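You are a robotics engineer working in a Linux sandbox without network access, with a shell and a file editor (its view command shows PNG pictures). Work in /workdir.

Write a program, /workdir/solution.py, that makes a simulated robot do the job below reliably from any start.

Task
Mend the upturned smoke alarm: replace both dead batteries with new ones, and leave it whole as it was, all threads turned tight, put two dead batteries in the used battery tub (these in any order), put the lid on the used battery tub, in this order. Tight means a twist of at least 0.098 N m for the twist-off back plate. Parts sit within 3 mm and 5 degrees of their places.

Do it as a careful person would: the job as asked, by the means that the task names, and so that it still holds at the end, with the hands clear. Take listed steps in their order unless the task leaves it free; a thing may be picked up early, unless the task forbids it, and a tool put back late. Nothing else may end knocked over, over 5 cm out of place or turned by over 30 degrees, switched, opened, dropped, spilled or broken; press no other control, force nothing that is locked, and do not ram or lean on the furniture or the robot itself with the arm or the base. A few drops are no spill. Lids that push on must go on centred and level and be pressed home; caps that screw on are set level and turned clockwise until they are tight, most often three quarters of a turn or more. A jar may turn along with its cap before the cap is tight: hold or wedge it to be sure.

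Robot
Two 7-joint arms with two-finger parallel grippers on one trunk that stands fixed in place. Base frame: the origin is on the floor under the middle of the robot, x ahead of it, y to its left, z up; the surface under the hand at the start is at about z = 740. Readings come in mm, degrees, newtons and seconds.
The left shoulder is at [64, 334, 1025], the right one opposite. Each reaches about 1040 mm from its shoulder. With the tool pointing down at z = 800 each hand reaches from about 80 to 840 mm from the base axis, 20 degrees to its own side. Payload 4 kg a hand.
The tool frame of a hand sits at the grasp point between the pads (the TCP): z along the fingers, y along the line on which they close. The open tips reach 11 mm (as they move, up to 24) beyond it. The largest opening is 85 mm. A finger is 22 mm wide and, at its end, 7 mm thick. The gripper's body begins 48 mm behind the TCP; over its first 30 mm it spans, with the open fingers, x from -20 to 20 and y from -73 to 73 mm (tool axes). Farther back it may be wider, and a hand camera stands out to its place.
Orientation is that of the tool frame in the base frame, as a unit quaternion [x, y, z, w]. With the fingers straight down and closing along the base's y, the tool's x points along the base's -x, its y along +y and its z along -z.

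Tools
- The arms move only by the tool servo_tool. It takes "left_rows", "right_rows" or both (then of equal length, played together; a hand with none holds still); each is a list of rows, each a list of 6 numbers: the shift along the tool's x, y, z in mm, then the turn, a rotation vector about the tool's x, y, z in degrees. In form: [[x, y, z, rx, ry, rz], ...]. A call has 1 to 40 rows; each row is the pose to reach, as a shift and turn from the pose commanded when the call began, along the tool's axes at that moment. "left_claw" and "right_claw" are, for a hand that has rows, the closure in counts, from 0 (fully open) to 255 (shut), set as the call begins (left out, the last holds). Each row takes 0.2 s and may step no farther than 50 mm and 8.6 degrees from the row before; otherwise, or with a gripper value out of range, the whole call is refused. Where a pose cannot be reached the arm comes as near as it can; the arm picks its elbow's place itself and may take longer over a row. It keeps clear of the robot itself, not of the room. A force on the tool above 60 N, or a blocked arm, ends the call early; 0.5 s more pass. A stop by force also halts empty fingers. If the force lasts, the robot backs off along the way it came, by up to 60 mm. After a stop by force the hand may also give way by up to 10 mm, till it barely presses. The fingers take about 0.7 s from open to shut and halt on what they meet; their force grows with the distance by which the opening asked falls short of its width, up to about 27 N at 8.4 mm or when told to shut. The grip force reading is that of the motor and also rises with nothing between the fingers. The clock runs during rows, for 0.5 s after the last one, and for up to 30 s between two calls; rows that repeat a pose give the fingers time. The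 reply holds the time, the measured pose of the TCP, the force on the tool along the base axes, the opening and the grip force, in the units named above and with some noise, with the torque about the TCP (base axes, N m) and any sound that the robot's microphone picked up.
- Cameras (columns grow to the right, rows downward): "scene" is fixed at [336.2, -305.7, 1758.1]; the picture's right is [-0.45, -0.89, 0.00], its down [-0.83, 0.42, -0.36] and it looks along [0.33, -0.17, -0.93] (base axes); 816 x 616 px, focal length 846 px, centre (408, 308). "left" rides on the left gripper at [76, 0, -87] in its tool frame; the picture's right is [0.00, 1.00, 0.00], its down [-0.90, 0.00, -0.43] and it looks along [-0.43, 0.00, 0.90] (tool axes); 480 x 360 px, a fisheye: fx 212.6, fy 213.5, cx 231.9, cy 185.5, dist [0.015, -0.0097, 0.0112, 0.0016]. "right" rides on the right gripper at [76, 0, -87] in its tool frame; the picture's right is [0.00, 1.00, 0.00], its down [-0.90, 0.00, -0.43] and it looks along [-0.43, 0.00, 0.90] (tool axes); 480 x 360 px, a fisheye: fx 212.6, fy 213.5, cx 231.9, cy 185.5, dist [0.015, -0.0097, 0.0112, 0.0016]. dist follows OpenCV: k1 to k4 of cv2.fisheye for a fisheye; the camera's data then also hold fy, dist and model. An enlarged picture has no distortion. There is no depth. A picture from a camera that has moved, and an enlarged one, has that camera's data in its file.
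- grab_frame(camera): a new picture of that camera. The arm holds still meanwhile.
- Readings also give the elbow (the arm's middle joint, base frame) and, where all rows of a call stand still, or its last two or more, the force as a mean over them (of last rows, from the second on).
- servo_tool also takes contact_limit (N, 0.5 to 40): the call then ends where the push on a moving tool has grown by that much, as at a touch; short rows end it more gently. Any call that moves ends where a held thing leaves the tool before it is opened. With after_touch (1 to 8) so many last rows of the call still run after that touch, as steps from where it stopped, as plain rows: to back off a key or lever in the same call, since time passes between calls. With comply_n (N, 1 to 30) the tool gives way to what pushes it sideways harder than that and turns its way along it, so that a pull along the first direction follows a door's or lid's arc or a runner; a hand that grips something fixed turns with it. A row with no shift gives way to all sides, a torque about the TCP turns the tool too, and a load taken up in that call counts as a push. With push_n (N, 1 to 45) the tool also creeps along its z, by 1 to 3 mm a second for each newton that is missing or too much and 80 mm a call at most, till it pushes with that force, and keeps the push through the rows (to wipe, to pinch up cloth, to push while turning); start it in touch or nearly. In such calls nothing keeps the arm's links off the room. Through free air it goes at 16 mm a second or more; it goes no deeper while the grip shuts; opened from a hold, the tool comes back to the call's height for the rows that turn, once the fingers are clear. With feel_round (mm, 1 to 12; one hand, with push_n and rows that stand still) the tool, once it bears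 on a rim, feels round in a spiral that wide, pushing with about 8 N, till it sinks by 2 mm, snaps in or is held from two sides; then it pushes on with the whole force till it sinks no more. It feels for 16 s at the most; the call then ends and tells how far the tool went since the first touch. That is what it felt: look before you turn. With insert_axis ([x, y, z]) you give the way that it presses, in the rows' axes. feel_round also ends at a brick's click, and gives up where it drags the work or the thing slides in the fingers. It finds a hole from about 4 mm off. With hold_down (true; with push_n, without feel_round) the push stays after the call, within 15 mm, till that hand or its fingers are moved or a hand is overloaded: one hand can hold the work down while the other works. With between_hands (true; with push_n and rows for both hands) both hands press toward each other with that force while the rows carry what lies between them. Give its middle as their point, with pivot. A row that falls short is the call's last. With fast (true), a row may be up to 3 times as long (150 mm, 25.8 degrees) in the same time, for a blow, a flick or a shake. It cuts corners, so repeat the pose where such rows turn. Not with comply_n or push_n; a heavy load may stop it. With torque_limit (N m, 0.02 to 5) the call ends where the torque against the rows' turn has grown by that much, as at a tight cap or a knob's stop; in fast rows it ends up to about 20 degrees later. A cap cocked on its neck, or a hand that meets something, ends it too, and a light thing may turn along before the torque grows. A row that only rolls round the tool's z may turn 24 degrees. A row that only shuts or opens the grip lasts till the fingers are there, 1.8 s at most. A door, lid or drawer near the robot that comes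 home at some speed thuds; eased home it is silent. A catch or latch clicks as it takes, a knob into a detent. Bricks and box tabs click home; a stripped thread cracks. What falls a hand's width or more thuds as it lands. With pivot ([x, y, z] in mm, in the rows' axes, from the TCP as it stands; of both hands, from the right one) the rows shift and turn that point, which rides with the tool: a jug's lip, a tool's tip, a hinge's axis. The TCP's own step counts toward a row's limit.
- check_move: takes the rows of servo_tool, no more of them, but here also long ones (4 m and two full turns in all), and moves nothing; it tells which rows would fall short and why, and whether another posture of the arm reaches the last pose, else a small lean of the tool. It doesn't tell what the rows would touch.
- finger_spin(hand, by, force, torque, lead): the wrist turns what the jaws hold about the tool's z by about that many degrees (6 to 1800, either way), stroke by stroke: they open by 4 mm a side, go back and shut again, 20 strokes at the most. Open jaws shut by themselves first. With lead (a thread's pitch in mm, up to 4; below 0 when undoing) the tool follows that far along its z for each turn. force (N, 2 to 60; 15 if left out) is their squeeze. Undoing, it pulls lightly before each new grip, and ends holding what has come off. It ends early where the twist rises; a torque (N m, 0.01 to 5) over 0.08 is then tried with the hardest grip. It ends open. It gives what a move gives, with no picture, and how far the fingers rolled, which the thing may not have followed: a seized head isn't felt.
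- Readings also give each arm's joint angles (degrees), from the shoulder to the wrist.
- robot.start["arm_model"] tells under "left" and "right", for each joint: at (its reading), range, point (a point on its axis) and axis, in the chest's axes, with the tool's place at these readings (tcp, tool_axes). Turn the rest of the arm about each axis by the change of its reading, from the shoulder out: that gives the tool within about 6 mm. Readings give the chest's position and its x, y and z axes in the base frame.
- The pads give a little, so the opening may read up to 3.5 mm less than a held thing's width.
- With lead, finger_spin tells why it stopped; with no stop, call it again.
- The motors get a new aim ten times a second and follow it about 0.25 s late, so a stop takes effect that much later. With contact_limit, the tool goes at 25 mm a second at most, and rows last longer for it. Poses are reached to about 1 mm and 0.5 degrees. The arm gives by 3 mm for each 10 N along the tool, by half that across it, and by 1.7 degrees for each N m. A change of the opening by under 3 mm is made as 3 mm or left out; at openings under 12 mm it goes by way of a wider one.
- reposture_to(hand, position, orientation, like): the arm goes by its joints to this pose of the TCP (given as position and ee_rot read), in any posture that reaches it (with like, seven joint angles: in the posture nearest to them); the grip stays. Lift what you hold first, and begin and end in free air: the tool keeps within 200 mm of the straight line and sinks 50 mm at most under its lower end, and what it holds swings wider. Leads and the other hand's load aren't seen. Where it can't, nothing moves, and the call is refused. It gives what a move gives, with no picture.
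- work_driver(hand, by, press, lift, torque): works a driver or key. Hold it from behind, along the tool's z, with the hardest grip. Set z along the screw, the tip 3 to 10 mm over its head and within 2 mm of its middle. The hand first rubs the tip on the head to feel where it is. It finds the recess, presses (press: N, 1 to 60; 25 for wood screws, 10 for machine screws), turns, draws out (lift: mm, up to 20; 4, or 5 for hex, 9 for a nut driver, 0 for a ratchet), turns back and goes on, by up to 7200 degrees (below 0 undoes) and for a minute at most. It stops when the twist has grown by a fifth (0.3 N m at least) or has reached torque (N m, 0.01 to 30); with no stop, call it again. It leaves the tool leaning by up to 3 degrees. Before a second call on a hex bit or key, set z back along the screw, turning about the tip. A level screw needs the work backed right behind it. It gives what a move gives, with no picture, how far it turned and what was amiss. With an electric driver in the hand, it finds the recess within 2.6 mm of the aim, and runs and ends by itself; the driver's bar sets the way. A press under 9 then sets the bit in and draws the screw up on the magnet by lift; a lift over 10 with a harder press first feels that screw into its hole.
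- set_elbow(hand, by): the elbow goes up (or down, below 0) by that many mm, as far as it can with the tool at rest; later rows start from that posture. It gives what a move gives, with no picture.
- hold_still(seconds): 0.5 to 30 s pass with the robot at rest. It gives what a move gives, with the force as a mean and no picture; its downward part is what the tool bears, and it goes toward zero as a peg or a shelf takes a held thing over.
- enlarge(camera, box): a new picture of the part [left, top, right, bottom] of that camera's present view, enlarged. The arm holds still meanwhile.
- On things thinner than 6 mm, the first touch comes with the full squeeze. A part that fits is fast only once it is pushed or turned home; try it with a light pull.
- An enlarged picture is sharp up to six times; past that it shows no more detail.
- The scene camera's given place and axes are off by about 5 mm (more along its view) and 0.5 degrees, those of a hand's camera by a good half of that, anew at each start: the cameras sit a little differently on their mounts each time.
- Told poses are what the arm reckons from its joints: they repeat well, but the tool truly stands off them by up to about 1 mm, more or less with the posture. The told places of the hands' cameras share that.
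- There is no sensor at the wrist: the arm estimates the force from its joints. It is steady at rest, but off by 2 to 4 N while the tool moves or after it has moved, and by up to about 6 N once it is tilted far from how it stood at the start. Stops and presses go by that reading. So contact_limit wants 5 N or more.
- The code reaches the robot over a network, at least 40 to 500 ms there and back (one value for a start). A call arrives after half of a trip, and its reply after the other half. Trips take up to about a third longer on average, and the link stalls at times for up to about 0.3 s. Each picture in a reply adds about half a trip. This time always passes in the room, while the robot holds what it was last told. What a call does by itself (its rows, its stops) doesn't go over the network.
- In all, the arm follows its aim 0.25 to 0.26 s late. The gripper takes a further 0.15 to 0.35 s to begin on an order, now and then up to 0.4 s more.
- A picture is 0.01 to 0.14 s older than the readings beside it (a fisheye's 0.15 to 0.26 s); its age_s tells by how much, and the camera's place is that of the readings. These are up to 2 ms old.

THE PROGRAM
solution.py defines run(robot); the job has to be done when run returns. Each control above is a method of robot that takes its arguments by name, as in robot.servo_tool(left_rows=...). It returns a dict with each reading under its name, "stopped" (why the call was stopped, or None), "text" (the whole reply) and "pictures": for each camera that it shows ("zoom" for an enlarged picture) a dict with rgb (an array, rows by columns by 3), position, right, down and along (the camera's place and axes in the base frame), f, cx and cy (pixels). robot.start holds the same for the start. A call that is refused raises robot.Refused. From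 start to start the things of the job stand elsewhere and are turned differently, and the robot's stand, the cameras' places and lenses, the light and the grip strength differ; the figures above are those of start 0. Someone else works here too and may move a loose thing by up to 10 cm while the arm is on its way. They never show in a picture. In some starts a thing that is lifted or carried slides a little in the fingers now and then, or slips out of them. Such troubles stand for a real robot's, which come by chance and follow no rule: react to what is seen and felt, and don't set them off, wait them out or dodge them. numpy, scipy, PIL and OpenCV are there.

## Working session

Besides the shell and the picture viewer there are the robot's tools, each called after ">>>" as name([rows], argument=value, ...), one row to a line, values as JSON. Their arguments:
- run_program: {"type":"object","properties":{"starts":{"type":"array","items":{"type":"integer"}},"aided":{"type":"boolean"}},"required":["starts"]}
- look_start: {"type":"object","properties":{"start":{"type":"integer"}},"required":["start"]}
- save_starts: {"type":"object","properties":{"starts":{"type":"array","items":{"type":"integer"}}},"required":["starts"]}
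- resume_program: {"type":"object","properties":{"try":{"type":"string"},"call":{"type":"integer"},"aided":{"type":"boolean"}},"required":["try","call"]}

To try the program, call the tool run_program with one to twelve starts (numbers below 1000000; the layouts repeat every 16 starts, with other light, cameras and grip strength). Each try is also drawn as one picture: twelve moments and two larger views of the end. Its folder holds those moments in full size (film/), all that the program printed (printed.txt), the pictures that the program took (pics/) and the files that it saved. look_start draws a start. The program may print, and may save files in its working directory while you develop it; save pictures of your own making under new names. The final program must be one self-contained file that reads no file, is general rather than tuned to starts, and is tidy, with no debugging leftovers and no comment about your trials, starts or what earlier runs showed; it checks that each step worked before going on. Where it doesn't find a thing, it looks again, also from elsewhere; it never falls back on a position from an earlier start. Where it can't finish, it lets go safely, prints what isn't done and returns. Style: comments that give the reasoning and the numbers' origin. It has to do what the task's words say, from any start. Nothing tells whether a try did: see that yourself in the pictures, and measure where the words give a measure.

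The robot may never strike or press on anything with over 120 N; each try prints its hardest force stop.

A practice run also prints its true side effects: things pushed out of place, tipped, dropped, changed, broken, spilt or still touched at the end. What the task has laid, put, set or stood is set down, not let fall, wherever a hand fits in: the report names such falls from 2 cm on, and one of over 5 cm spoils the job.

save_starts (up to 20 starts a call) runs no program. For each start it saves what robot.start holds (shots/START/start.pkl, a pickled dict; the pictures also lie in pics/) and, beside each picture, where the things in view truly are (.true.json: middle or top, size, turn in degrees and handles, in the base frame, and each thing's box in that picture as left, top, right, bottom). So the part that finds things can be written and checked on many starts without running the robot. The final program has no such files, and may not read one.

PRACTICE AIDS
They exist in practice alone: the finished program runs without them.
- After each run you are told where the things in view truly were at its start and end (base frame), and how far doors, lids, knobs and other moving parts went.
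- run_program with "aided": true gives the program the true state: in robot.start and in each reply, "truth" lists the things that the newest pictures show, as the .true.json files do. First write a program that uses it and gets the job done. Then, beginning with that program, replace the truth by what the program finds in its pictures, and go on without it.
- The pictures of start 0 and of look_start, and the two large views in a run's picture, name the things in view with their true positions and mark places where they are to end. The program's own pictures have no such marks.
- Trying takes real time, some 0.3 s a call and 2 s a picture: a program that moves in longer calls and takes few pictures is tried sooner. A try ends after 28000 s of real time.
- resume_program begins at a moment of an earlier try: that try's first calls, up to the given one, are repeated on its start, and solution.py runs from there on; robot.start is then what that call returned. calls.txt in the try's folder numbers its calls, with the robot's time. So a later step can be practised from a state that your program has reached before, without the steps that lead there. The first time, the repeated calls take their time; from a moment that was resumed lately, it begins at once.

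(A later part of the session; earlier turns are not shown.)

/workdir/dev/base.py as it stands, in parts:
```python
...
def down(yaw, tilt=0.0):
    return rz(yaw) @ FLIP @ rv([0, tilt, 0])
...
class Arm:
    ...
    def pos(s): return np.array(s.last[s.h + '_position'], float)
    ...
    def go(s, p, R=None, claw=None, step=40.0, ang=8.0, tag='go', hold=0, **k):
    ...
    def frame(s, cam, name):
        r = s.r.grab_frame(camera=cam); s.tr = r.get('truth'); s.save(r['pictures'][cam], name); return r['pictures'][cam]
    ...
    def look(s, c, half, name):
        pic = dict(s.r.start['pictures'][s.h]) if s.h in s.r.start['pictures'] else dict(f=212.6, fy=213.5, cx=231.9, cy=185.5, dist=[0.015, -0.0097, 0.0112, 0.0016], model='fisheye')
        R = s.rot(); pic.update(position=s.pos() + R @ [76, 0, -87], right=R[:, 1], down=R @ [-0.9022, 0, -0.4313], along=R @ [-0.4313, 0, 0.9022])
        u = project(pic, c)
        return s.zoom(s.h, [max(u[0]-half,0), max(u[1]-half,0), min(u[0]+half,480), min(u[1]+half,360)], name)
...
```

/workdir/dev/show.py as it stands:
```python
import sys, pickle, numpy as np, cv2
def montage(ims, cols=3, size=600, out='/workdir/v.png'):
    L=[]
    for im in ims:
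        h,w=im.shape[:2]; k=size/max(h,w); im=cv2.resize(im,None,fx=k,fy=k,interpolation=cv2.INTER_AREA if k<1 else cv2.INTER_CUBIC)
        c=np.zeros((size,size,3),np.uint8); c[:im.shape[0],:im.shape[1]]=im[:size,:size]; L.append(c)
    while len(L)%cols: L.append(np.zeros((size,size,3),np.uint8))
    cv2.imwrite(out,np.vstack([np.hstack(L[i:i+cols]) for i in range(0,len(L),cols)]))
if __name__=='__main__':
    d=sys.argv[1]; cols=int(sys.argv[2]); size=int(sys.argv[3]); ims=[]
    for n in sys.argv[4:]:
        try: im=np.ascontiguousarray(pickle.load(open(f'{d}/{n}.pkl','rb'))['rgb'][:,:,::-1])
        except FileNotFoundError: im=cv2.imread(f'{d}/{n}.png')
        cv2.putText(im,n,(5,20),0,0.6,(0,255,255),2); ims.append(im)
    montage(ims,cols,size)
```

>>> resume_program(try="013_start0", call=253, aided=true)

```text
start 0: the program ran to its end; ended at 351 s after 26 calls; force stops 0; side effects: none; picture: runs/015_start0/film.png
truly, at the start (base frame, mm): fresh battery middle [664.0, -638.0, 751.0], turned -53.0 degrees; fresh battery middle [702.0, -610.0, 751.0], turned 127.0 degrees; twist-off back plate middle [700.0, -420.0, 795.0], turned -90.0 degrees; dead battery middle [715.0, -421.0, 783.0], turned -90.0 degrees; used battery tub top [693.0, -233.0, 744.0], turned 92.0 degrees; used battery tub middle [693.0, -233.0, 758.0], turned 92.0 degrees; small clear tray middle [683.0, -624.0, 746.0], turned -53.0 degrees; upturned smoke alarm middle [700.0, -420.0, 771.0], turned -90.0 degrees; white terminal plug middle [596.0, 11.0, 756.0], turned -90.0 degrees; orange terminal plug middle [596.0, -41.0, 756.0], turned -90.0 degrees; blue terminal plug middle [596.0, 63.0, 756.0], turned -90.0 degrees; yellow terminal plug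 middle [596.0, -93.0, 756.0], turned -90.0 degrees; grey relay middle [654.0, 11.0, 758.0], turned -90.0 degrees; red fuse carrier middle [654.0, -41.0, 756.0], turned -90.0 degrees; grey relay middle [654.0, 63.0, 758.0], turned -90.0 degrees; red fuse carrier middle [654.0, -93.0, 756.0], turned -90.0 degrees
truly, at the end (base frame, mm): fresh battery middle [686.0, -420.0, 783.0], turned -91.0 degrees; fresh battery middle [715.0, -421.0, 783.0], turned -90.0 degrees; twist-off back plate middle [700.0, -420.0, 795.0], turned -92.0 degrees; used battery tub top [692.0, -233.0, 744.0], turned 92.0 degrees; used battery tub middle [692.0, -233.0, 758.0], turned 92.0 degrees; green tub lid middle [692.0, -233.0, 773.0], turned -88.0 degrees; wing nut middle [712.0, -93.0, 755.0], turned -90.0 degrees; red fuse carrier middle [654.0, -93.0, 756.0], turned -90.0 degrees; yellow terminal plug middle [596.0, -93.0, 756.0], turned -90.0 degrees; upturned smoke alarm middle [700.0, -420.0, 771.0], turned -91.0 degrees; display unit middle [783.0, -67.0, 757.0], turned -90.0 degrees; brass thumb nut middle [712.0, -41.0, 753.0], turned -90.0 degrees; red fuse carrier middle [654.0, -41.0, 756.0], turned -90.0 degrees; orange terminal plug middle [596.0, -41.0, 756.0], turned -90.0 degrees; dark parts holder middle [695.0, -15.0, 748.0], turned -90.0 degrees; brass thumb nut middle [712.0, 11.0, 753.0], turned -90.0 degrees
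691.7 -233.1  840.6] yaw 91.8 e [-0.6 -0.1  0.6] [ 0.1 -0.1 -0.2] F [-0.9 -1.7 -0.8] T [0.29, 0.03, 0.04] op 57.6 26.4  
     [('used ', [692.0, -233.0, 758.0], 92.0, 0), ('green', [692.0, -233.0, 820.0], -88.0, 0)]
go       t 338.9 p [ 691.4 -232.6  805.9] yaw 91.8 e [-0.9  0.4 -0.1] [ 0.1 -0.1 -0.2] F [ 0.  -0.4 -0.2] T [0.02, 0.31, -0.05] op 57.6 26.5  
     [('used ', [692.0, -233.0, 758.0], 92.0, 0), ('green', [691.0, -233.0, 785.0], -88.0, 0)]
press    t 339.9 p [ 691.7 -232.6  804.1] yaw 91.8 e [-0.6  0.4  0.1] [ 0.1 -0.1 -0.2] F [-0.1 -0.4  0.2] T [0.2, 0.15, 0.04] op 57.6 26.9  
press    t 340.8 p [ 691.5 -232.4  802.2] yaw 91.8 e [-0.8  0.6  0.2] [ 0.1 -0.1 -0.2] F [-0.4 -0.2  0.4] T [0.14, 0.02, -0.07] op 57.6 26.0  
press    t 341.6 p [ 691.5 -232.4  799.9] yaw 91.8 e [-0.8  0.6 -0.1] [ 0.1 -0.1 -0.2] F [ 0.4 -0.1  0.4] T [0.09, 0.0, -0.02] op 57.6 26.4  
press    t 342.4 p [ 691.4 -232.4  797.6] yaw 91.8 e [-0.9  0.6 -0.4] [ 0.1 -0.1 -0.2] F [ 0.6 -0.3  0.2] T [0.07, 0.13, -0.13] op 57.6 26.6  
press    t 343.2 p [ 691.5 -232.4  796.5] yaw 91.8 e [-0.8  0.6  0.5] [ 0.1 -0.1 -0.2] F [ 0.6 -0.2  0.4] T [0.07, 0.24, -0.1] op 57.6 26.5  
press    t 344.2 p [ 691.8 -232.5  795.4] yaw 91.8 e [-0.5  0.5  1.4] [ 0.   0.  -0.2] F [ 0.5 -0.1  1.8] T [0.05, 0.12, -0.06] op 57.6 27.0  
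press    t 345.0 p [ 692.1 -232.5  795.2] yaw 91.8 e [-0.2  0.5  3.2] [ 0.  -0.2 -0.2] F [-0.1 -0.2  5.1] T [0.03, 0.17, -0.07] op 57.6 26.3  
press    t 345.8 p [ 692.4 -232.6  794.9] yaw 91.9 e [0.1 0.4 4.9] [ 0.  -0.2 -0.1] F [-0.6  0.7  7.6] T [-0.01, 0.21, -0.04] op 57.6 26.6  
press    t 346.6 p [ 692.6 -232.7  794.7] yaw 91.9 e [0.3 0.3 6.7] [ 0.1 -0.2 -0.1] F [-1.9  0.4 10.6] T [0.03, 0.24, -0.05] op 57.6 26.5  
press    t 347.4 p [ 692.2 -232.6  794.1] yaw 91.8 e [-0.1  0.4  8.1] [ 0.  -0.2 -0.2] F [-1.3  0.  10.3] T [-0.04, 0.27, 0.02] op 57.6 26.5  ['heard: snap']
     [('used ', [692.0, -233.0, 758.0], 92.0, 0), ('green', [692.0, -233.0, 773.0], -88.0, 0)]
go       t 348.4 p [ 691.7 -232.3  793.9] yaw 91.8 e [-0.6  0.7 -0.2] [ 0.   0.  -0.2] F [0.  0.2 0.6] T [0.08, 0.17, 0.08] op 57.6 26.6  
grip40   t 349.6 p [ 691.9 -232.3  793.9] yaw 92.3 e [-0.4  0.7 -0.2] [-0.  -0.   0.3] F [0.1 0.8 0. ] T [0.09, 0.21, 0.11] op 72.0 0.1  
go       t 350.7 p [ 691.2 -233.1  860. ] yaw 90.3 e [-0.8 -0.1  0. ] [ 0.1 -0.1  0.3] F [-0.6 -0.2 -0.9] T [-0.04, 0.02, -0.25] op 71.6 0.0  
     [('used ', [692.0, -233.0, 758.0], 92.0, 0), ('green', [692.0, -233.0, 773.0], -88.0, 0)]
```

```bash
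cd /workdir; cut -c1-230 runs/015_start0/printed.txt | head -16; python3 dev/show.py runs/015_start0 2 700 lidgrip lidover lidon done
```

```text
go       t 328.8 p [ 692.8 -232.9  860.5] yaw 89.8 e [-0.2  0.1  0.5] [-0.3  0.3 -0.2] F [-0.2 -2.7  0.1] T [0.24, -0.02, 0.1] op 79.6 0.0  
go       t 330.3 p [ 782.4 -217.   839.3] yaw 90.8 e [-0.6  0.  -0.7] [-0.1  0.5 -0.2] F [-0.1 -1.3 -1. ] T [0.07, 0.09, 0.03] op 71.6 0.2  
go       t 331.4 p [ 784.1 -216.4  785.3] yaw 91.0 e [-0.1  0.6  0.3] [-0.1  0.3 -0. ] F [-2.  -0.4  0.2] T [-0.01, -0.21, 0.23] op 71.6 0.1  
go       t 333.2 p [ 784.6 -216.6  762.1] yaw 90.8 e [-0.6  0.4 -0.4] [-0.1  0.4 -0.2] F [-1.4 -1.6 -1.8] T [0.23, -0.07, -0.15] op 71.6 0.2  
grip255  t 334.9 p [ 784.5 -216.2  762.5] yaw 90.9 e [-0.7  0.8  0. ] [-0.1  0.4 -0.1] F [-1.3 -1.7 -1.8] T [0.27, -0.03, -0.13] op 58.0 25.9  
     [('green', [785.0, -216.0, 746.0], -90.0, 0)]
go       t 336.2 p [ 780.  -216.6  839.9] yaw 90.8 e [ 0.   0.4 -0.1] [-0.1  0.3 -0.2] F [-2.3  0.6 -1.2] T [-0.03, -0.28, 0.03] op 57.6 26.6  
go       t 337.8 p [ 691.7 -233.1  840.6] yaw 91.8 e [-0.6 -0.1  0.6] [ 0.1 -0.1 -0.2] F [-0.9 -1.7 -0.8] T [0.29, 0.03, 0.04] op 57.6 26.4  
     [('used ', [692.0, -233.0, 758.0], 92.0, 0), ('green', [692.0, -233.0, 820.0], -88.0, 0)]
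go       t 338.9 p [ 691.4 -232.6  805.9] yaw 91.8 e [-0.9  0.4 -0.1] [ 0.1 -0.1 -0.2] F [ 0.  -0.4 -0.2] T [0.02, 0.31, -0.05] op 57.6 26.5  
     [('used ', [692.0, -233.0, 758.0], 92.0, 0), ('green', [691.0, -233.0, 785.0], -88.0, 0)]
press    t 339.9 p [ 691.7 -232.6  804.1] yaw 91.8 e [-0.6  0.4  0.1] [ 0.1 -0.1 -0.2] F [-0.1 -0.4  0.2] T [0.2, 0.15, 0.04] op 57.6 26.9  
press    t 340.8 p [ 691.5 -232.4  802.2] yaw 91.8 e [-0.8  0.6  0.2] [ 0.1 -0.1 -0.2] F [-0.4 -0.2  0.4] T [0.14, 0.02, -0.07] op 57.6 26.0  
press    t 341.6 p [ 691.5 -232.4  799.9] yaw 91.8 e [-0.8  0.6 -0.1] [ 0.1 -0.1 -0.2] F [ 0.4 -0.1  0.4] T [0.09, 0.0, -0.02] op 57.6 26.4  
press    t 342.4 p [ 691.4 -232.4  797.6] yaw 91.8 e [-0.9  0.6 -0.4] [ 0.1 -0.1 -0.2] F [ 0.6 -0.3  0.2] T [0.07, 0.13, -0.13] op 57.6 26.6  
press    t 343.2 p [ 691.5 -232.4  796.5] yaw 91.8 e [-0.8  0.6  0.5] [ 0.1 -0.1 -0.2] F [ 0.6 -0.2  0.4] T [0.07, 0.24, -0.1] op 57.6 26.5  
```

View /workdir/v.png

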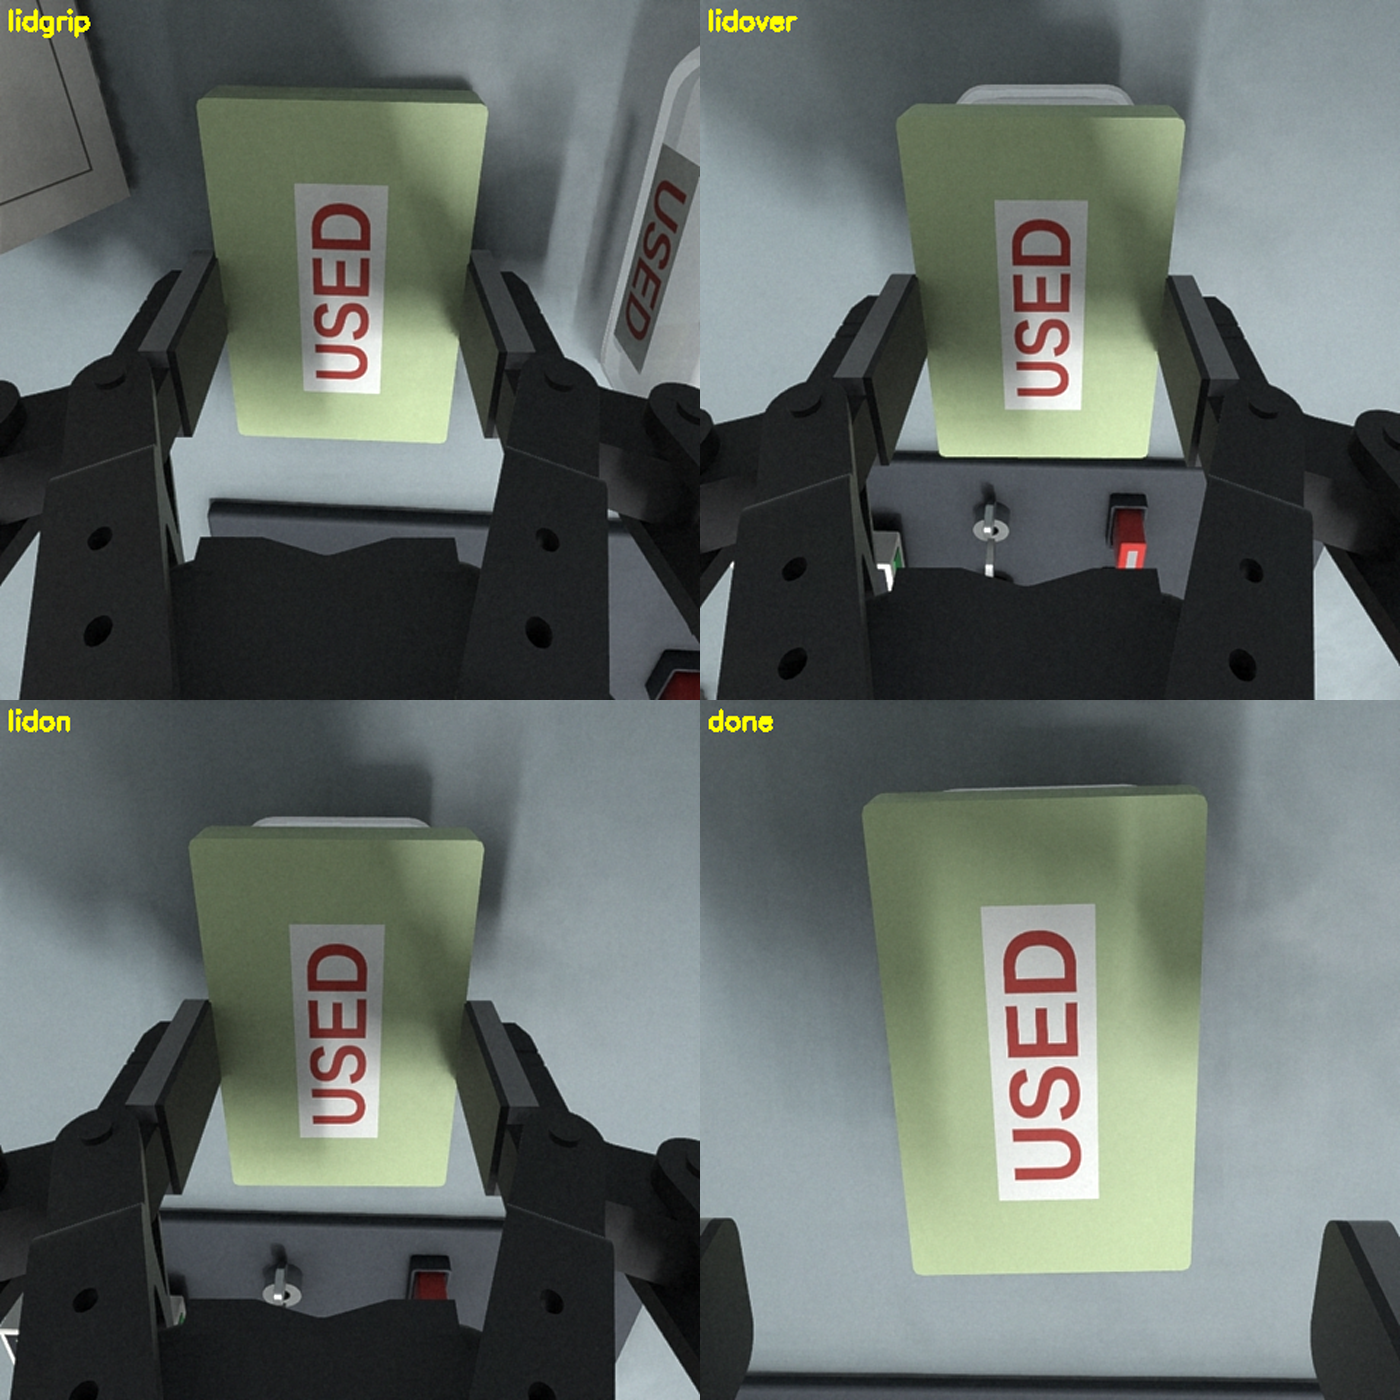

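```bash
cd /workdir; cat dev/base.py > solution.py; cat >> solution.py <<'EOF'

def clamp(p):
    p = np.array(p, float); S = np.array([60, -335, 1025.])
    dz = p[2] + 309.6 - S[2]; rmax = np.sqrt(725**2 - dz**2); d = p[:2] - S[:2]; n = np.linalg.norm(d)
    if n > rmax: p[:2] = S[:2] + d * rmax / n
    return p

def run(robot):
    a = Arm(robot); l = Arm(robot, 'left')
    def sh(tag=''):
        if a.last['stopped'] or np.linalg.norm(a.pos() - a.p) > 3: print('odd', a.p, a.pos(), a.last['stopped'])
    a.show = sh; l.show = lambda tag='': None
    l.go([376,100,1040], down(130))
    T = {}
    def note():
        for t in a.tr:
            if 'centre' in t: T[(t['name'], tuple(t['centre']))] = t
    for k, y in enumerate((-480, -280)):
        a.go([600,y,1000], down(90))
        a.frame('right', 'raw%d' % k); note()
        for j, x in enumerate((730, 470)):
            a.look([x, y-40, 750], 120, 'sv%d%d' % (k, j)); note()
    get = lambda n: [t for t in T.values() if t['name'] == n]
    for n in ('upturned smoke alarm', 'used battery tub', 'green tub lid', 'fresh battery'):
        print(n[:12], [(t['centre'][:2], t['yaw']) for t in get(n)], end=' ')
    pickle.dump(list(T.values()), open('truth.pkl', 'wb'))
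    c = np.array(get('upturned smoke alarm')[0]['centre'], float); c[2] = 795
    a.go(clamp(c + [0,0,130]), down(90)); a.look(c, 55, 'cal4')
    for k, yaw in enumerate((0, 90, 180, 270)):
        a.go(c + [0,0,55], down(yaw)); a.look(c, 75, 'cal%d' % k)
    for n, tag, z, half in (('used battery tub', 'tub', 776, 85), ('green tub lid', 'lid', 751, 80), ('fresh battery', 'cell', 751, 55)):
        for i, t in enumerate(get(n)):
            c = np.array(t['centre'], float); c[2] = z
            yaw = (t['yaw'] + 180 + 15) % 360 - 15
            if tag != 'cell': yaw = t['yaw'] % 180 + (180 if t['yaw'] % 180 < 60 else 0)
            R = down(min(yaw, 325))
            for j, back in enumerate((70, 0)):
                a.go(clamp(np.r_[c[:2], 850] - back * R[:, 0]), R); a.look(c, half, '%s%d%d' % (tag, i, j))
EOF
```

```text
(no output)
```

>>> run_program(starts=[32,33,34,35,36,37,38,39], aided=true)

```text
start 32: the program ran to its end; ended at 59 s after 37 calls; force stops 0; side effects: none; picture: runs/016_start32/film.png
truly, at the start (base frame, mm): fresh battery middle [664.0, -639.0, 751.0], turned -53.0 degrees; fresh battery middle [702.0, -610.0, 751.0], turned 127.0 degrees; twist-off back plate middle [700.0, -420.0, 795.0], turned -90.0 degrees; dead battery middle [714.0, -421.0, 783.0], turned -90.0 degrees; used battery tub top [693.0, -233.0, 744.0], turned 92.0 degrees; used battery tub middle [693.0, -233.0, 758.0], turned 92.0 degrees; orange terminal plug middle [596.0, -41.0, 756.0], turned -90.0 degrees; yellow terminal plug middle [596.0, -93.0, 756.0], turned -90.0 degrees; white terminal plug middle [596.0, 11.0, 756.0], turned -90.0 degrees; blue terminal plug middle [596.0, 63.0, 756.0], turned -90.0 degrees; red fuse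 carrier middle [654.0, -41.0, 756.0], turned -90.0 degrees; grey relay middle [654.0, 11.0, 758.0], turned -90.0 degrees; red fuse carrier middle [654.0, -93.0, 756.0], turned -90.0 degrees; grey relay middle [654.0, 63.0, 758.0], turned -90.0 degrees; dark parts holder middle [695.0, -15.0, 748.0], turned -90.0 degrees; brass thumb nut middle [712.0, -41.0, 753.0], turned -90.0 degrees
truly, at the end (base frame, mm): fresh battery middle [664.0, -639.0, 751.0], turned -53.0 degrees; fresh battery middle [702.0, -610.0, 751.0], turned 127.0 degrees; twist-off back plate middle [700.0, -420.0, 795.0], turned -90.0 degrees; dead battery middle [714.0, -421.0, 783.0], turned -90.0 degrees; used battery tub top [693.0, -233.0, 744.0], turned 92.0 degrees; used battery tub middle [693.0, -233.0, 758.0], turned 92.0 degrees; small clear tray middle [683.0, -624.0, 746.0], turned -53.0 degrees; upturned smoke alarm middle [700.0, -420.0, 771.0], turned -90.0 degrees; battery leaflet middle [948.0, -440.0, 873.0], turned -85.0 degrees; blue terminal plug middle [596.0, 63.0, 756.0], turned -90.0 degrees; white terminal plug middle [596.0, 11.0, 756.0], turned -90.0 degrees; orange terminal plug middle [596.0, -41.0, 756.0], turned -90.0 degrees; grey relay middle [654.0, 63.0, 758.0], turned -90.0 degrees; grey relay middle [654.0, 11.0, 758.0], turned -90.0 degrees; yellow terminal plug middle [596.0, -93.0, 756.0], turned -90.0 degrees; green tub lid middle [786.0, -217.0, 745.0], turned -89.0 degrees
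upturned smo [([700.0, -420.0], -90.0)] used battery [([693.0, -233.0], 92.0)] green tub li [([786.0, -217.0], -89.0)] fresh batter [([664.0, -639.0], -53.0), ([702.0, -610.0], 127.0)]

start 33: the program ran to its end; ended at 57 s after 37 calls; force stops 0; side effects: none; picture: runs/016_start33/film.png
truly, at the start (base frame, mm): fresh battery middle [583.0, -548.0, 751.0], turned -97.0 degrees; fresh battery middle [631.0, -555.0, 751.0], turned 83.0 degrees; twist-off back plate middle [650.0, -420.0, 795.0], turned -90.0 degrees; dead battery middle [665.0, -421.0, 783.0], turned -90.0 degrees; used battery tub top [573.0, -245.0, 744.0], turned -117.0 degrees; used battery tub middle [573.0, -245.0, 758.0], turned -117.0 degrees; orange terminal plug middle [546.0, -41.0, 756.0], turned -90.0 degrees; white terminal plug middle [546.0, 11.0, 756.0], turned -90.0 degrees; yellow terminal plug middle [546.0, -93.0, 756.0], turned -90.0 degrees; blue terminal plug middle [546.0, 63.0, 756.0], turned -90.0 degrees; red fuse carrier middle [604.0, -41.0, 756.0], turned -90.0 degrees; grey relay middle [604.0, 11.0, 758.0], turned -90.0 degrees; red fuse carrier middle [604.0, -93.0, 756.0], turned -90.0 degrees; grey relay middle [604.0, 63.0, 758.0], turned -90.0 degrees; small clear tray middle [607.0, -551.0, 746.0], turned -97.0 degrees; upturned smoke alarm middle [650.0, -420.0, 771.0], turned -90.0 degrees
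truly, at the end (base frame, mm): fresh battery middle [583.0, -548.0, 751.0], turned -97.0 degrees; fresh battery middle [631.0, -555.0, 751.0], turned 83.0 degrees; twist-off back plate middle [650.0, -420.0, 795.0], turned -90.0 degrees; dead battery middle [636.0, -421.0, 783.0], turned -90.0 degrees; dead battery middle [665.0, -421.0, 783.0], turned -90.0 degrees; used battery tub top [573.0, -245.0, 744.0], turned -117.0 degrees; used battery tub middle [573.0, -245.0, 758.0], turned -117.0 degrees; small clear tray middle [607.0, -551.0, 746.0], turned -97.0 degrees; upturned smoke alarm middle [650.0, -420.0, 771.0], turned -90.0 degrees; battery leaflet middle [900.0, -367.0, 873.0], turned -89.0 degrees; blue terminal plug middle [546.0, 63.0, 756.0], turned -90.0 degrees; green tub lid middle [709.0, -247.0, 745.0], turned -58.0 degrees; white terminal plug middle [546.0, 11.0, 756.0], turned -90.0 degrees; orange terminal plug middle [546.0, -41.0, 756.0], turned -90.0 degrees; grey relay middle [604.0, 63.0, 758.0], turned -90.0 degrees; grey relay middle [604.0, 11.0, 758.0], turned -90.0 degrees
upturned smo [([650.0, -420.0], -90.0)] used battery [([573.0, -245.0], -117.0)] green tub li [([709.0, -247.0], -58.0)] fresh batter [([583.0, -548.0], -97.0), ([631.0, -555.0], 83.0)]

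start 34: the program ran to its end; ended at 59 s after 36 calls; force stops 0; side effects: none; picture: runs/016_start34/film.png
truly, at the start (base frame, mm): fresh battery middle [640.0, -591.0, 751.0], turned -106.0 degrees; fresh battery middle [686.0, -605.0, 751.0], turned 74.0 degrees; twist-off back plate middle [750.0, -470.0, 795.0], turned -90.0 degrees; dead battery middle [764.0, -471.0, 783.0], turned -90.0 degrees; used battery tub top [622.0, -467.0, 744.0], turned 0.0 degrees; used battery tub middle [622.0, -467.0, 758.0], turned 0.0 degrees; blue terminal plug middle [646.0, 13.0, 756.0], turned -90.0 degrees; white terminal plug middle [646.0, -39.0, 756.0], turned -90.0 degrees; orange terminal plug middle [646.0, -91.0, 756.0], turned -90.0 degrees; yellow terminal plug middle [646.0, -143.0, 756.0], turned -90.0 degrees; grey relay middle [704.0, 13.0, 758.0], turned -90.0 degrees; grey relay middle [704.0, -39.0, 758.0], turned -90.0 degrees; red fuse carrier middle [704.0, -91.0, 756.0], turned -90.0 degrees
truly, at the end (base frame, mm): fresh battery middle [640.0, -591.0, 751.0], turned -106.0 degrees; fresh battery middle [686.0, -605.0, 751.0], turned 74.0 degrees; twist-off back plate middle [750.0, -470.0, 795.0], turned -90.0 degrees; dead battery middle [764.0, -471.0, 783.0], turned -90.0 degrees; used battery tub top [622.0, -467.0, 744.0], turned 0.0 degrees; used battery tub middle [622.0, -467.0, 758.0], turned 0.0 degrees; small clear tray middle [663.0, -598.0, 746.0], turned -106.0 degrees; upturned smoke alarm middle [750.0, -470.0, 771.0], turned -90.0 degrees; battery leaflet middle [971.0, -466.0, 873.0], turned -90.0 degrees; green tub lid middle [768.0, -264.0, 745.0], turned -73.0 degrees; blue terminal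 plug middle [646.0, 13.0, 756.0], turned -90.0 degrees; white terminal plug middle [646.0, -39.0, 756.0], turned -90.0 degrees; orange terminal plug middle [646.0, -91.0, 756.0], turned -90.0 degrees; grey relay middle [704.0, 13.0, 758.0], turned -90.0 degrees
upturned smo [([750.0, -470.0], -90.0)] used battery [([622.0, -467.0], 0.0)] green tub li [([768.0, -264.0], -73.0)] fresh batter [([640.0, -591.0], -106.0), ([686.0, -605.0], 74.0)]

start 35: the program ran to its end; ended at 41 s after 36 calls; force stops 0; side effects: none; picture: runs/016_start35/film.png
truly, at the start (base frame, mm): fresh battery middle [628.0, -616.0, 751.0], turned -76.0 degrees; fresh battery middle [674.0, -604.0, 751.0], turned 104.0 degrees; twist-off back plate middle [650.0, -420.0, 795.0], turned -90.0 degrees; dead battery middle [636.0, -421.0, 783.0], turned -90.0 degrees; dead battery middle [665.0, -421.0, 783.0], turned -90.0 degrees; used battery tub top [518.0, -431.0, 744.0], turned -148.0 degrees; used battery tub middle [518.0, -431.0, 758.0], turned -148.0 degrees; white terminal plug middle [546.0, 11.0, 756.0], turned -90.0 degrees; orange terminal plug middle [546.0, -41.0, 756.0], turned -90.0 degrees; blue terminal plug middle [546.0, 63.0, 756.0], turned -90.0 degrees; yellow terminal plug middle [546.0, -93.0, 756.0], turned -90.0 degrees; small clear tray middle [651.0, -610.0, 746.0], turned -76.0 degrees; upturned smoke alarm middle [650.0, -420.0, 771.0], turned -90.0 degrees; grey relay middle [604.0, 11.0, 758.0], turned -90.0 degrees; red fuse carrier middle [604.0, -41.0, 756.0], turned -90.0 degrees; grey relay middle [604.0, 63.0, 758.0], turned -90.0 degrees
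truly, at the end (base frame, mm): fresh battery middle [628.0, -616.0, 751.0], turned -76.0 degrees; fresh battery middle [674.0, -604.0, 751.0], turned 104.0 degrees; twist-off back plate middle [650.0, -420.0, 795.0], turned -90.0 degrees; dead battery middle [636.0, -421.0, 783.0], turned -90.0 degrees; dead battery middle [665.0, -421.0, 783.0], turned -90.0 degrees; used battery tub top [518.0, -431.0, 744.0], turned -148.0 degrees; used battery tub middle [518.0, -431.0, 758.0], turned -148.0 degrees; small clear tray middle [651.0, -610.0, 746.0], turned -76.0 degrees; upturned smoke alarm middle [650.0, -420.0, 771.0], turned -90.0 degrees; battery leaflet middle [881.0, -382.0, 873.0], turned -93.0 degrees; blue terminal plug middle [546.0, 63.0, 756.0], turned -90.0 degrees; white terminal plug middle [546.0, 11.0, 756.0], turned -90.0 degrees; orange terminal plug middle [546.0, -41.0, 756.0], turned -90.0 degrees; grey relay middle [604.0, 63.0, 758.0], turned -90.0 degrees; green tub lid middle [657.0, -249.0, 745.0], turned -66.0 degrees; grey relay middle [604.0, 11.0, 758.0], turned -90.0 degrees
upturned smo [([650.0, -420.0], -90.0)] used battery [([518.0, -431.0], -148.0)] green tub li [([657.0, -249.0], -66.0)] fresh batter [([628.0, -616.0], -76.0), ([674.0, -604.0], 104.0)]

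start 36: the program ran to its end; ended at 44 s after 36 calls; force stops 0; side effects: none; picture: runs/016_start36/film.png
truly, at the start (base frame, mm): fresh battery middle [674.0, -583.0, 751.0], turned -88.0 degrees; fresh battery middle [722.0, -582.0, 751.0], turned 92.0 degrees; twist-off back plate middle [650.0, -420.0, 795.0], turned -90.0 degrees; dead battery middle [664.0, -421.0, 783.0], turned -90.0 degrees; used battery tub top [554.0, -219.0, 744.0], turned 0.0 degrees; used battery tub middle [554.0, -219.0, 758.0], turned 0.0 degrees; yellow terminal plug middle [546.0, -93.0, 756.0], turned -90.0 degrees; orange terminal plug middle [546.0, -41.0, 756.0], turned -90.0 degrees; white terminal plug middle [546.0, 11.0, 756.0], turned -90.0 degrees; red fuse carrier middle [604.0, -93.0, 756.0], turned -90.0 degrees; red fuse carrier middle [604.0, -41.0, 756.0], turned -90.0 degrees; blue terminal plug middle [546.0, 63.0, 756.0], turned -90.0 degrees; grey relay middle [604.0, 11.0, 758.0], turned -90.0 degrees; upturned smoke alarm middle [650.0, -420.0, 771.0], turned -90.0 degrees; grey relay middle [604.0, 63.0, 758.0], turned -90.0 degrees; brass thumb nut middle [662.0, -41.0, 753.0], turned -90.0 degrees
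truly, at the end (base frame, mm): fresh battery middle [674.0, -583.0, 751.0], turned -88.0 degrees; fresh battery middle [722.0, -582.0, 751.0], turned 92.0 degrees; twist-off back plate middle [650.0, -420.0, 795.0], turned -90.0 degrees; dead battery middle [635.0, -421.0, 783.0], turned -90.0 degrees; dead battery middle [664.0, -421.0, 783.0], turned -90.0 degrees; used battery tub top [554.0, -219.0, 744.0], turned 0.0 degrees; used battery tub middle [554.0, -219.0, 758.0], turned 0.0 degrees; small clear tray middle [698.0, -582.0, 746.0], turned -88.0 degrees; upturned smoke alarm middle [650.0, -420.0, 771.0], turned -90.0 degrees; battery leaflet middle [902.0, -364.0, 873.0], turned -93.0 degrees; green tub lid middle [726.0, -290.0, 745.0], turned -99.0 degrees; blue terminal plug middle [546.0, 63.0, 756.0], turned -90.0 degrees; white terminal plug middle [546.0, 11.0, 756.0], turned -90.0 degrees; orange terminal plug middle [546.0, -41.0, 756.0], turned -90.0 degrees; grey relay middle [604.0, 63.0, 758.0], turned -90.0 degrees; grey relay middle [604.0, 11.0, 758.0], turned -90.0 degrees
upturned smo [([650.0, -420.0], -90.0)] used battery [([554.0, -219.0], 0.0)] green tub li [([726.0, -290.0], -99.0)] fresh batter [([674.0, -583.0], -88.0), ([722.0, -582.0], 92.0)]

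start 37: the program ran to its end; ended at 48 s after 36 calls; force stops 0; side effects: none; picture: runs/016_start37/film.png
truly, at the start (base frame, mm): fresh battery middle [634.0, -647.0, 751.0], turned -52.0 degrees; fresh battery middle [672.0, -617.0, 751.0], turned 128.0 degrees; twist-off back plate middle [650.0, -420.0, 795.0], turned -90.0 degrees; dead battery middle [665.0, -421.0, 783.0], turned -90.0 degrees; used battery tub top [408.0, -268.0, 744.0], turned -151.0 degrees; used battery tub middle [408.0, -268.0, 758.0], turned -151.0 degrees; orange terminal plug middle [546.0, -41.0, 756.0], turned -90.0 degrees; white terminal plug middle [546.0, 11.0, 756.0], turned -90.0 degrees; grey relay middle [604.0, 11.0, 758.0], turned -90.0 degrees; red fuse carrier middle [604.0, -41.0, 756.0], turned -90.0 degrees; yellow terminal plug middle [546.0, -93.0, 756.0], turned -90.0 degrees; blue terminal plug middle [546.0, 63.0, 756.0], turned -90.0 degrees; red fuse carrier middle [604.0, -93.0, 756.0], turned -90.0 degrees; grey relay middle [604.0, 63.0, 758.0], turned -90.0 degrees; brass thumb nut middle [662.0, -41.0, 753.0], turned -90.0 degrees; brass thumb nut middle [662.0, 11.0, 753.0], turned -90.0 degrees
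truly, at the end (base frame, mm): fresh battery middle [634.0, -647.0, 751.0], turned -52.0 degrees; fresh battery middle [672.0, -617.0, 751.0], turned 128.0 degrees; twist-off back plate middle [650.0, -420.0, 795.0], turned -90.0 degrees; dead battery middle [636.0, -421.0, 783.0], turned -90.0 degrees; dead battery middle [665.0, -421.0, 783.0], turned -90.0 degrees; used battery tub top [408.0, -268.0, 744.0], turned -151.0 degrees; used battery tub middle [408.0, -268.0, 758.0], turned -151.0 degrees; small clear tray middle [653.0, -632.0, 746.0], turned -52.0 degrees; upturned smoke alarm middle [650.0, -420.0, 771.0], turned -90.0 degrees; battery leaflet middle [904.0, -417.0, 873.0], turned -94.0 degrees; blue terminal plug middle [546.0, 63.0, 756.0], turned -90.0 degrees; white terminal plug middle [546.0, 11.0, 756.0], turned -90.0 degrees; orange terminal plug middle [546.0, -41.0, 756.0], turned -90.0 degrees; grey relay middle [604.0, 63.0, 758.0], turned -90.0 degrees; grey relay middle [604.0, 11.0, 758.0], turned -90.0 degrees; yellow terminal plug middle [546.0, -93.0, 756.0], turned -90.0 degrees
upturned smo [([650.0, -420.0], -90.0)] used battery [([408.0, -268.0], -151.0)] green tub li [([601.0, -220.0], -61.0)] fresh batter [([634.0, -647.0], -52.0), ([672.0, -617.0], 128.0)]

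start 38: the program ran to its end; ended at 54 s after 36 calls; force stops 0; side effects: none; picture: runs/016_start38/film.png
truly, at the start (base frame, mm): fresh battery middle [736.0, -563.0, 751.0], turned -85.0 degrees; fresh battery middle [784.0, -558.0, 751.0], turned 95.0 degrees; twist-off back plate middle [700.0, -420.0, 795.0], turned -90.0 degrees; dead battery middle [715.0, -421.0, 783.0], turned -90.0 degrees; used battery tub top [618.0, -231.0, 744.0], turned 24.0 degrees; used battery tub middle [618.0, -231.0, 758.0], turned 24.0 degrees; white terminal plug middle [596.0, 11.0, 756.0], turned -90.0 degrees; orange terminal plug middle [596.0, -41.0, 756.0], turned -90.0 degrees; blue terminal plug middle [596.0, 63.0, 756.0], turned -90.0 degrees; yellow terminal plug middle [596.0, -93.0, 756.0], turned -90.0 degrees; grey relay middle [654.0, 11.0, 758.0], turned -90.0 degrees; red fuse carrier middle [654.0, -41.0, 756.0], turned -90.0 degrees; grey relay middle [654.0, 63.0, 758.0], turned -90.0 degrees; red fuse carrier middle [654.0, -93.0, 756.0], turned -90.0 degrees; brass thumb nut middle [712.0, 11.0, 753.0], turned -90.0 degrees; brass thumb nut middle [712.0, -41.0, 753.0], turned -90.0 degrees
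truly, at the end (base frame, mm): fresh battery middle [736.0, -563.0, 751.0], turned -85.0 degrees; fresh battery middle [784.0, -558.0, 751.0], turned 95.0 degrees; twist-off back plate middle [700.0, -420.0, 795.0], turned -90.0 degrees; dead battery middle [686.0, -421.0, 783.0], turned -90.0 degrees; dead battery middle [715.0, -421.0, 783.0], turned -90.0 degrees; used battery tub top [618.0, -231.0, 744.0], turned 24.0 degrees; used battery tub middle [618.0, -231.0, 758.0], turned 24.0 degrees; small clear tray middle [760.0, -561.0, 746.0], turned -85.0 degrees; upturned smoke alarm middle [700.0, -420.0, 771.0], turned -90.0 degrees; battery leaflet middle [952.0, -385.0, 873.0], turned -83.0 degrees; green tub lid middle [759.0, -300.0, 745.0], turned -109.0 degrees; blue terminal plug middle [596.0, 63.0, 756.0], turned -90.0 degrees; white terminal plug middle [596.0, 11.0, 756.0], turned -90.0 degrees; orange terminal plug middle [596.0, -41.0, 756.0], turned -90.0 degrees; grey relay middle [654.0, 63.0, 758.0], turned -90.0 degrees; grey relay middle [654.0, 11.0, 758.0], turned -90.0 degrees
upturned smo [([700.0, -420.0], -90.0)] used battery [([618.0, -231.0], 24.0)] green tub li [([759.0, -300.0], -109.0)] fresh batter [([736.0, -563.0], -85.0), ([784.0, -558.0], 95.0)]

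start 39: the program ran to its end; ended at 52 s after 37 calls; force stops 0; side effects: none; picture: runs/016_start39/film.png
truly, at the start (base frame, mm): fresh battery middle [659.0, -625.0, 751.0], turned -92.0 degrees; fresh battery middle [707.0, -627.0, 751.0], turned 88.0 degrees; twist-off back plate middle [650.0, -420.0, 795.0], turned -90.0 degrees; dead battery middle [664.0, -421.0, 783.0], turned -90.0 degrees; used battery tub top [547.0, -574.0, 744.0], turned 89.0 degrees; used battery tub middle [547.0, -574.0, 758.0], turned 89.0 degrees; yellow terminal plug middle [546.0, -93.0, 756.0], turned -90.0 degrees; orange terminal plug middle [546.0, -41.0, 756.0], turned -90.0 degrees; white terminal plug middle [546.0, 11.0, 756.0], turned -90.0 degrees; red fuse carrier middle [604.0, -93.0, 756.0], turned -90.0 degrees; red fuse carrier middle [604.0, -41.0, 756.0], turned -90.0 degrees; blue terminal plug middle [546.0, 63.0, 756.0], turned -90.0 degrees; grey relay middle [604.0, 11.0, 758.0], turned -90.0 degrees; grey relay middle [604.0, 63.0, 758.0], turned -90.0 degrees; wing nut middle [662.0, -93.0, 755.0], turned -90.0 degrees; brass thumb nut middle [662.0, -41.0, 753.0], turned -90.0 degrees
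truly, at the end (base frame, mm): fresh battery middle [659.0, -625.0, 751.0], turned -92.0 degrees; fresh battery middle [707.0, -627.0, 751.0], turned 88.0 degrees; twist-off back plate middle [650.0, -420.0, 795.0], turned -90.0 degrees; dead battery middle [664.0, -421.0, 783.0], turned -90.0 degrees; used battery tub top [547.0, -574.0, 744.0], turned 89.0 degrees; used battery tub middle [547.0, -574.0, 758.0], turned 89.0 degrees; small clear tray middle [683.0, -626.0, 746.0], turned -92.0 degrees; upturned smoke alarm middle [650.0, -420.0, 771.0], turned -90.0 degrees; battery leaflet middle [882.0, -454.0, 873.0], turned -93.0 degrees; blue terminal plug middle [546.0, 63.0, 756.0], turned -90.0 degrees; white terminal plug middle [546.0, 11.0, 756.0], turned -90.0 degrees; green tub lid middle [708.0, -287.0, 745.0], turned -82.0 degrees; orange terminal plug middle [546.0, -41.0, 756.0], turned -90.0 degrees; grey relay middle [604.0, 63.0, 758.0], turned -90.0 degrees; grey relay middle [604.0, 11.0, 758.0], turned -90.0 degrees; yellow terminal plug middle [546.0, -93.0, 756.0], turned -90.0 degrees
upturned smo [([650.0, -420.0], -90.0)] used battery [([547.0, -574.0], 89.0)] green tub li [([708.0, -287.0], -82.0)] fresh batter [([659.0, -625.0], -92.0), ([707.0, -627.0], 88.0)]
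```

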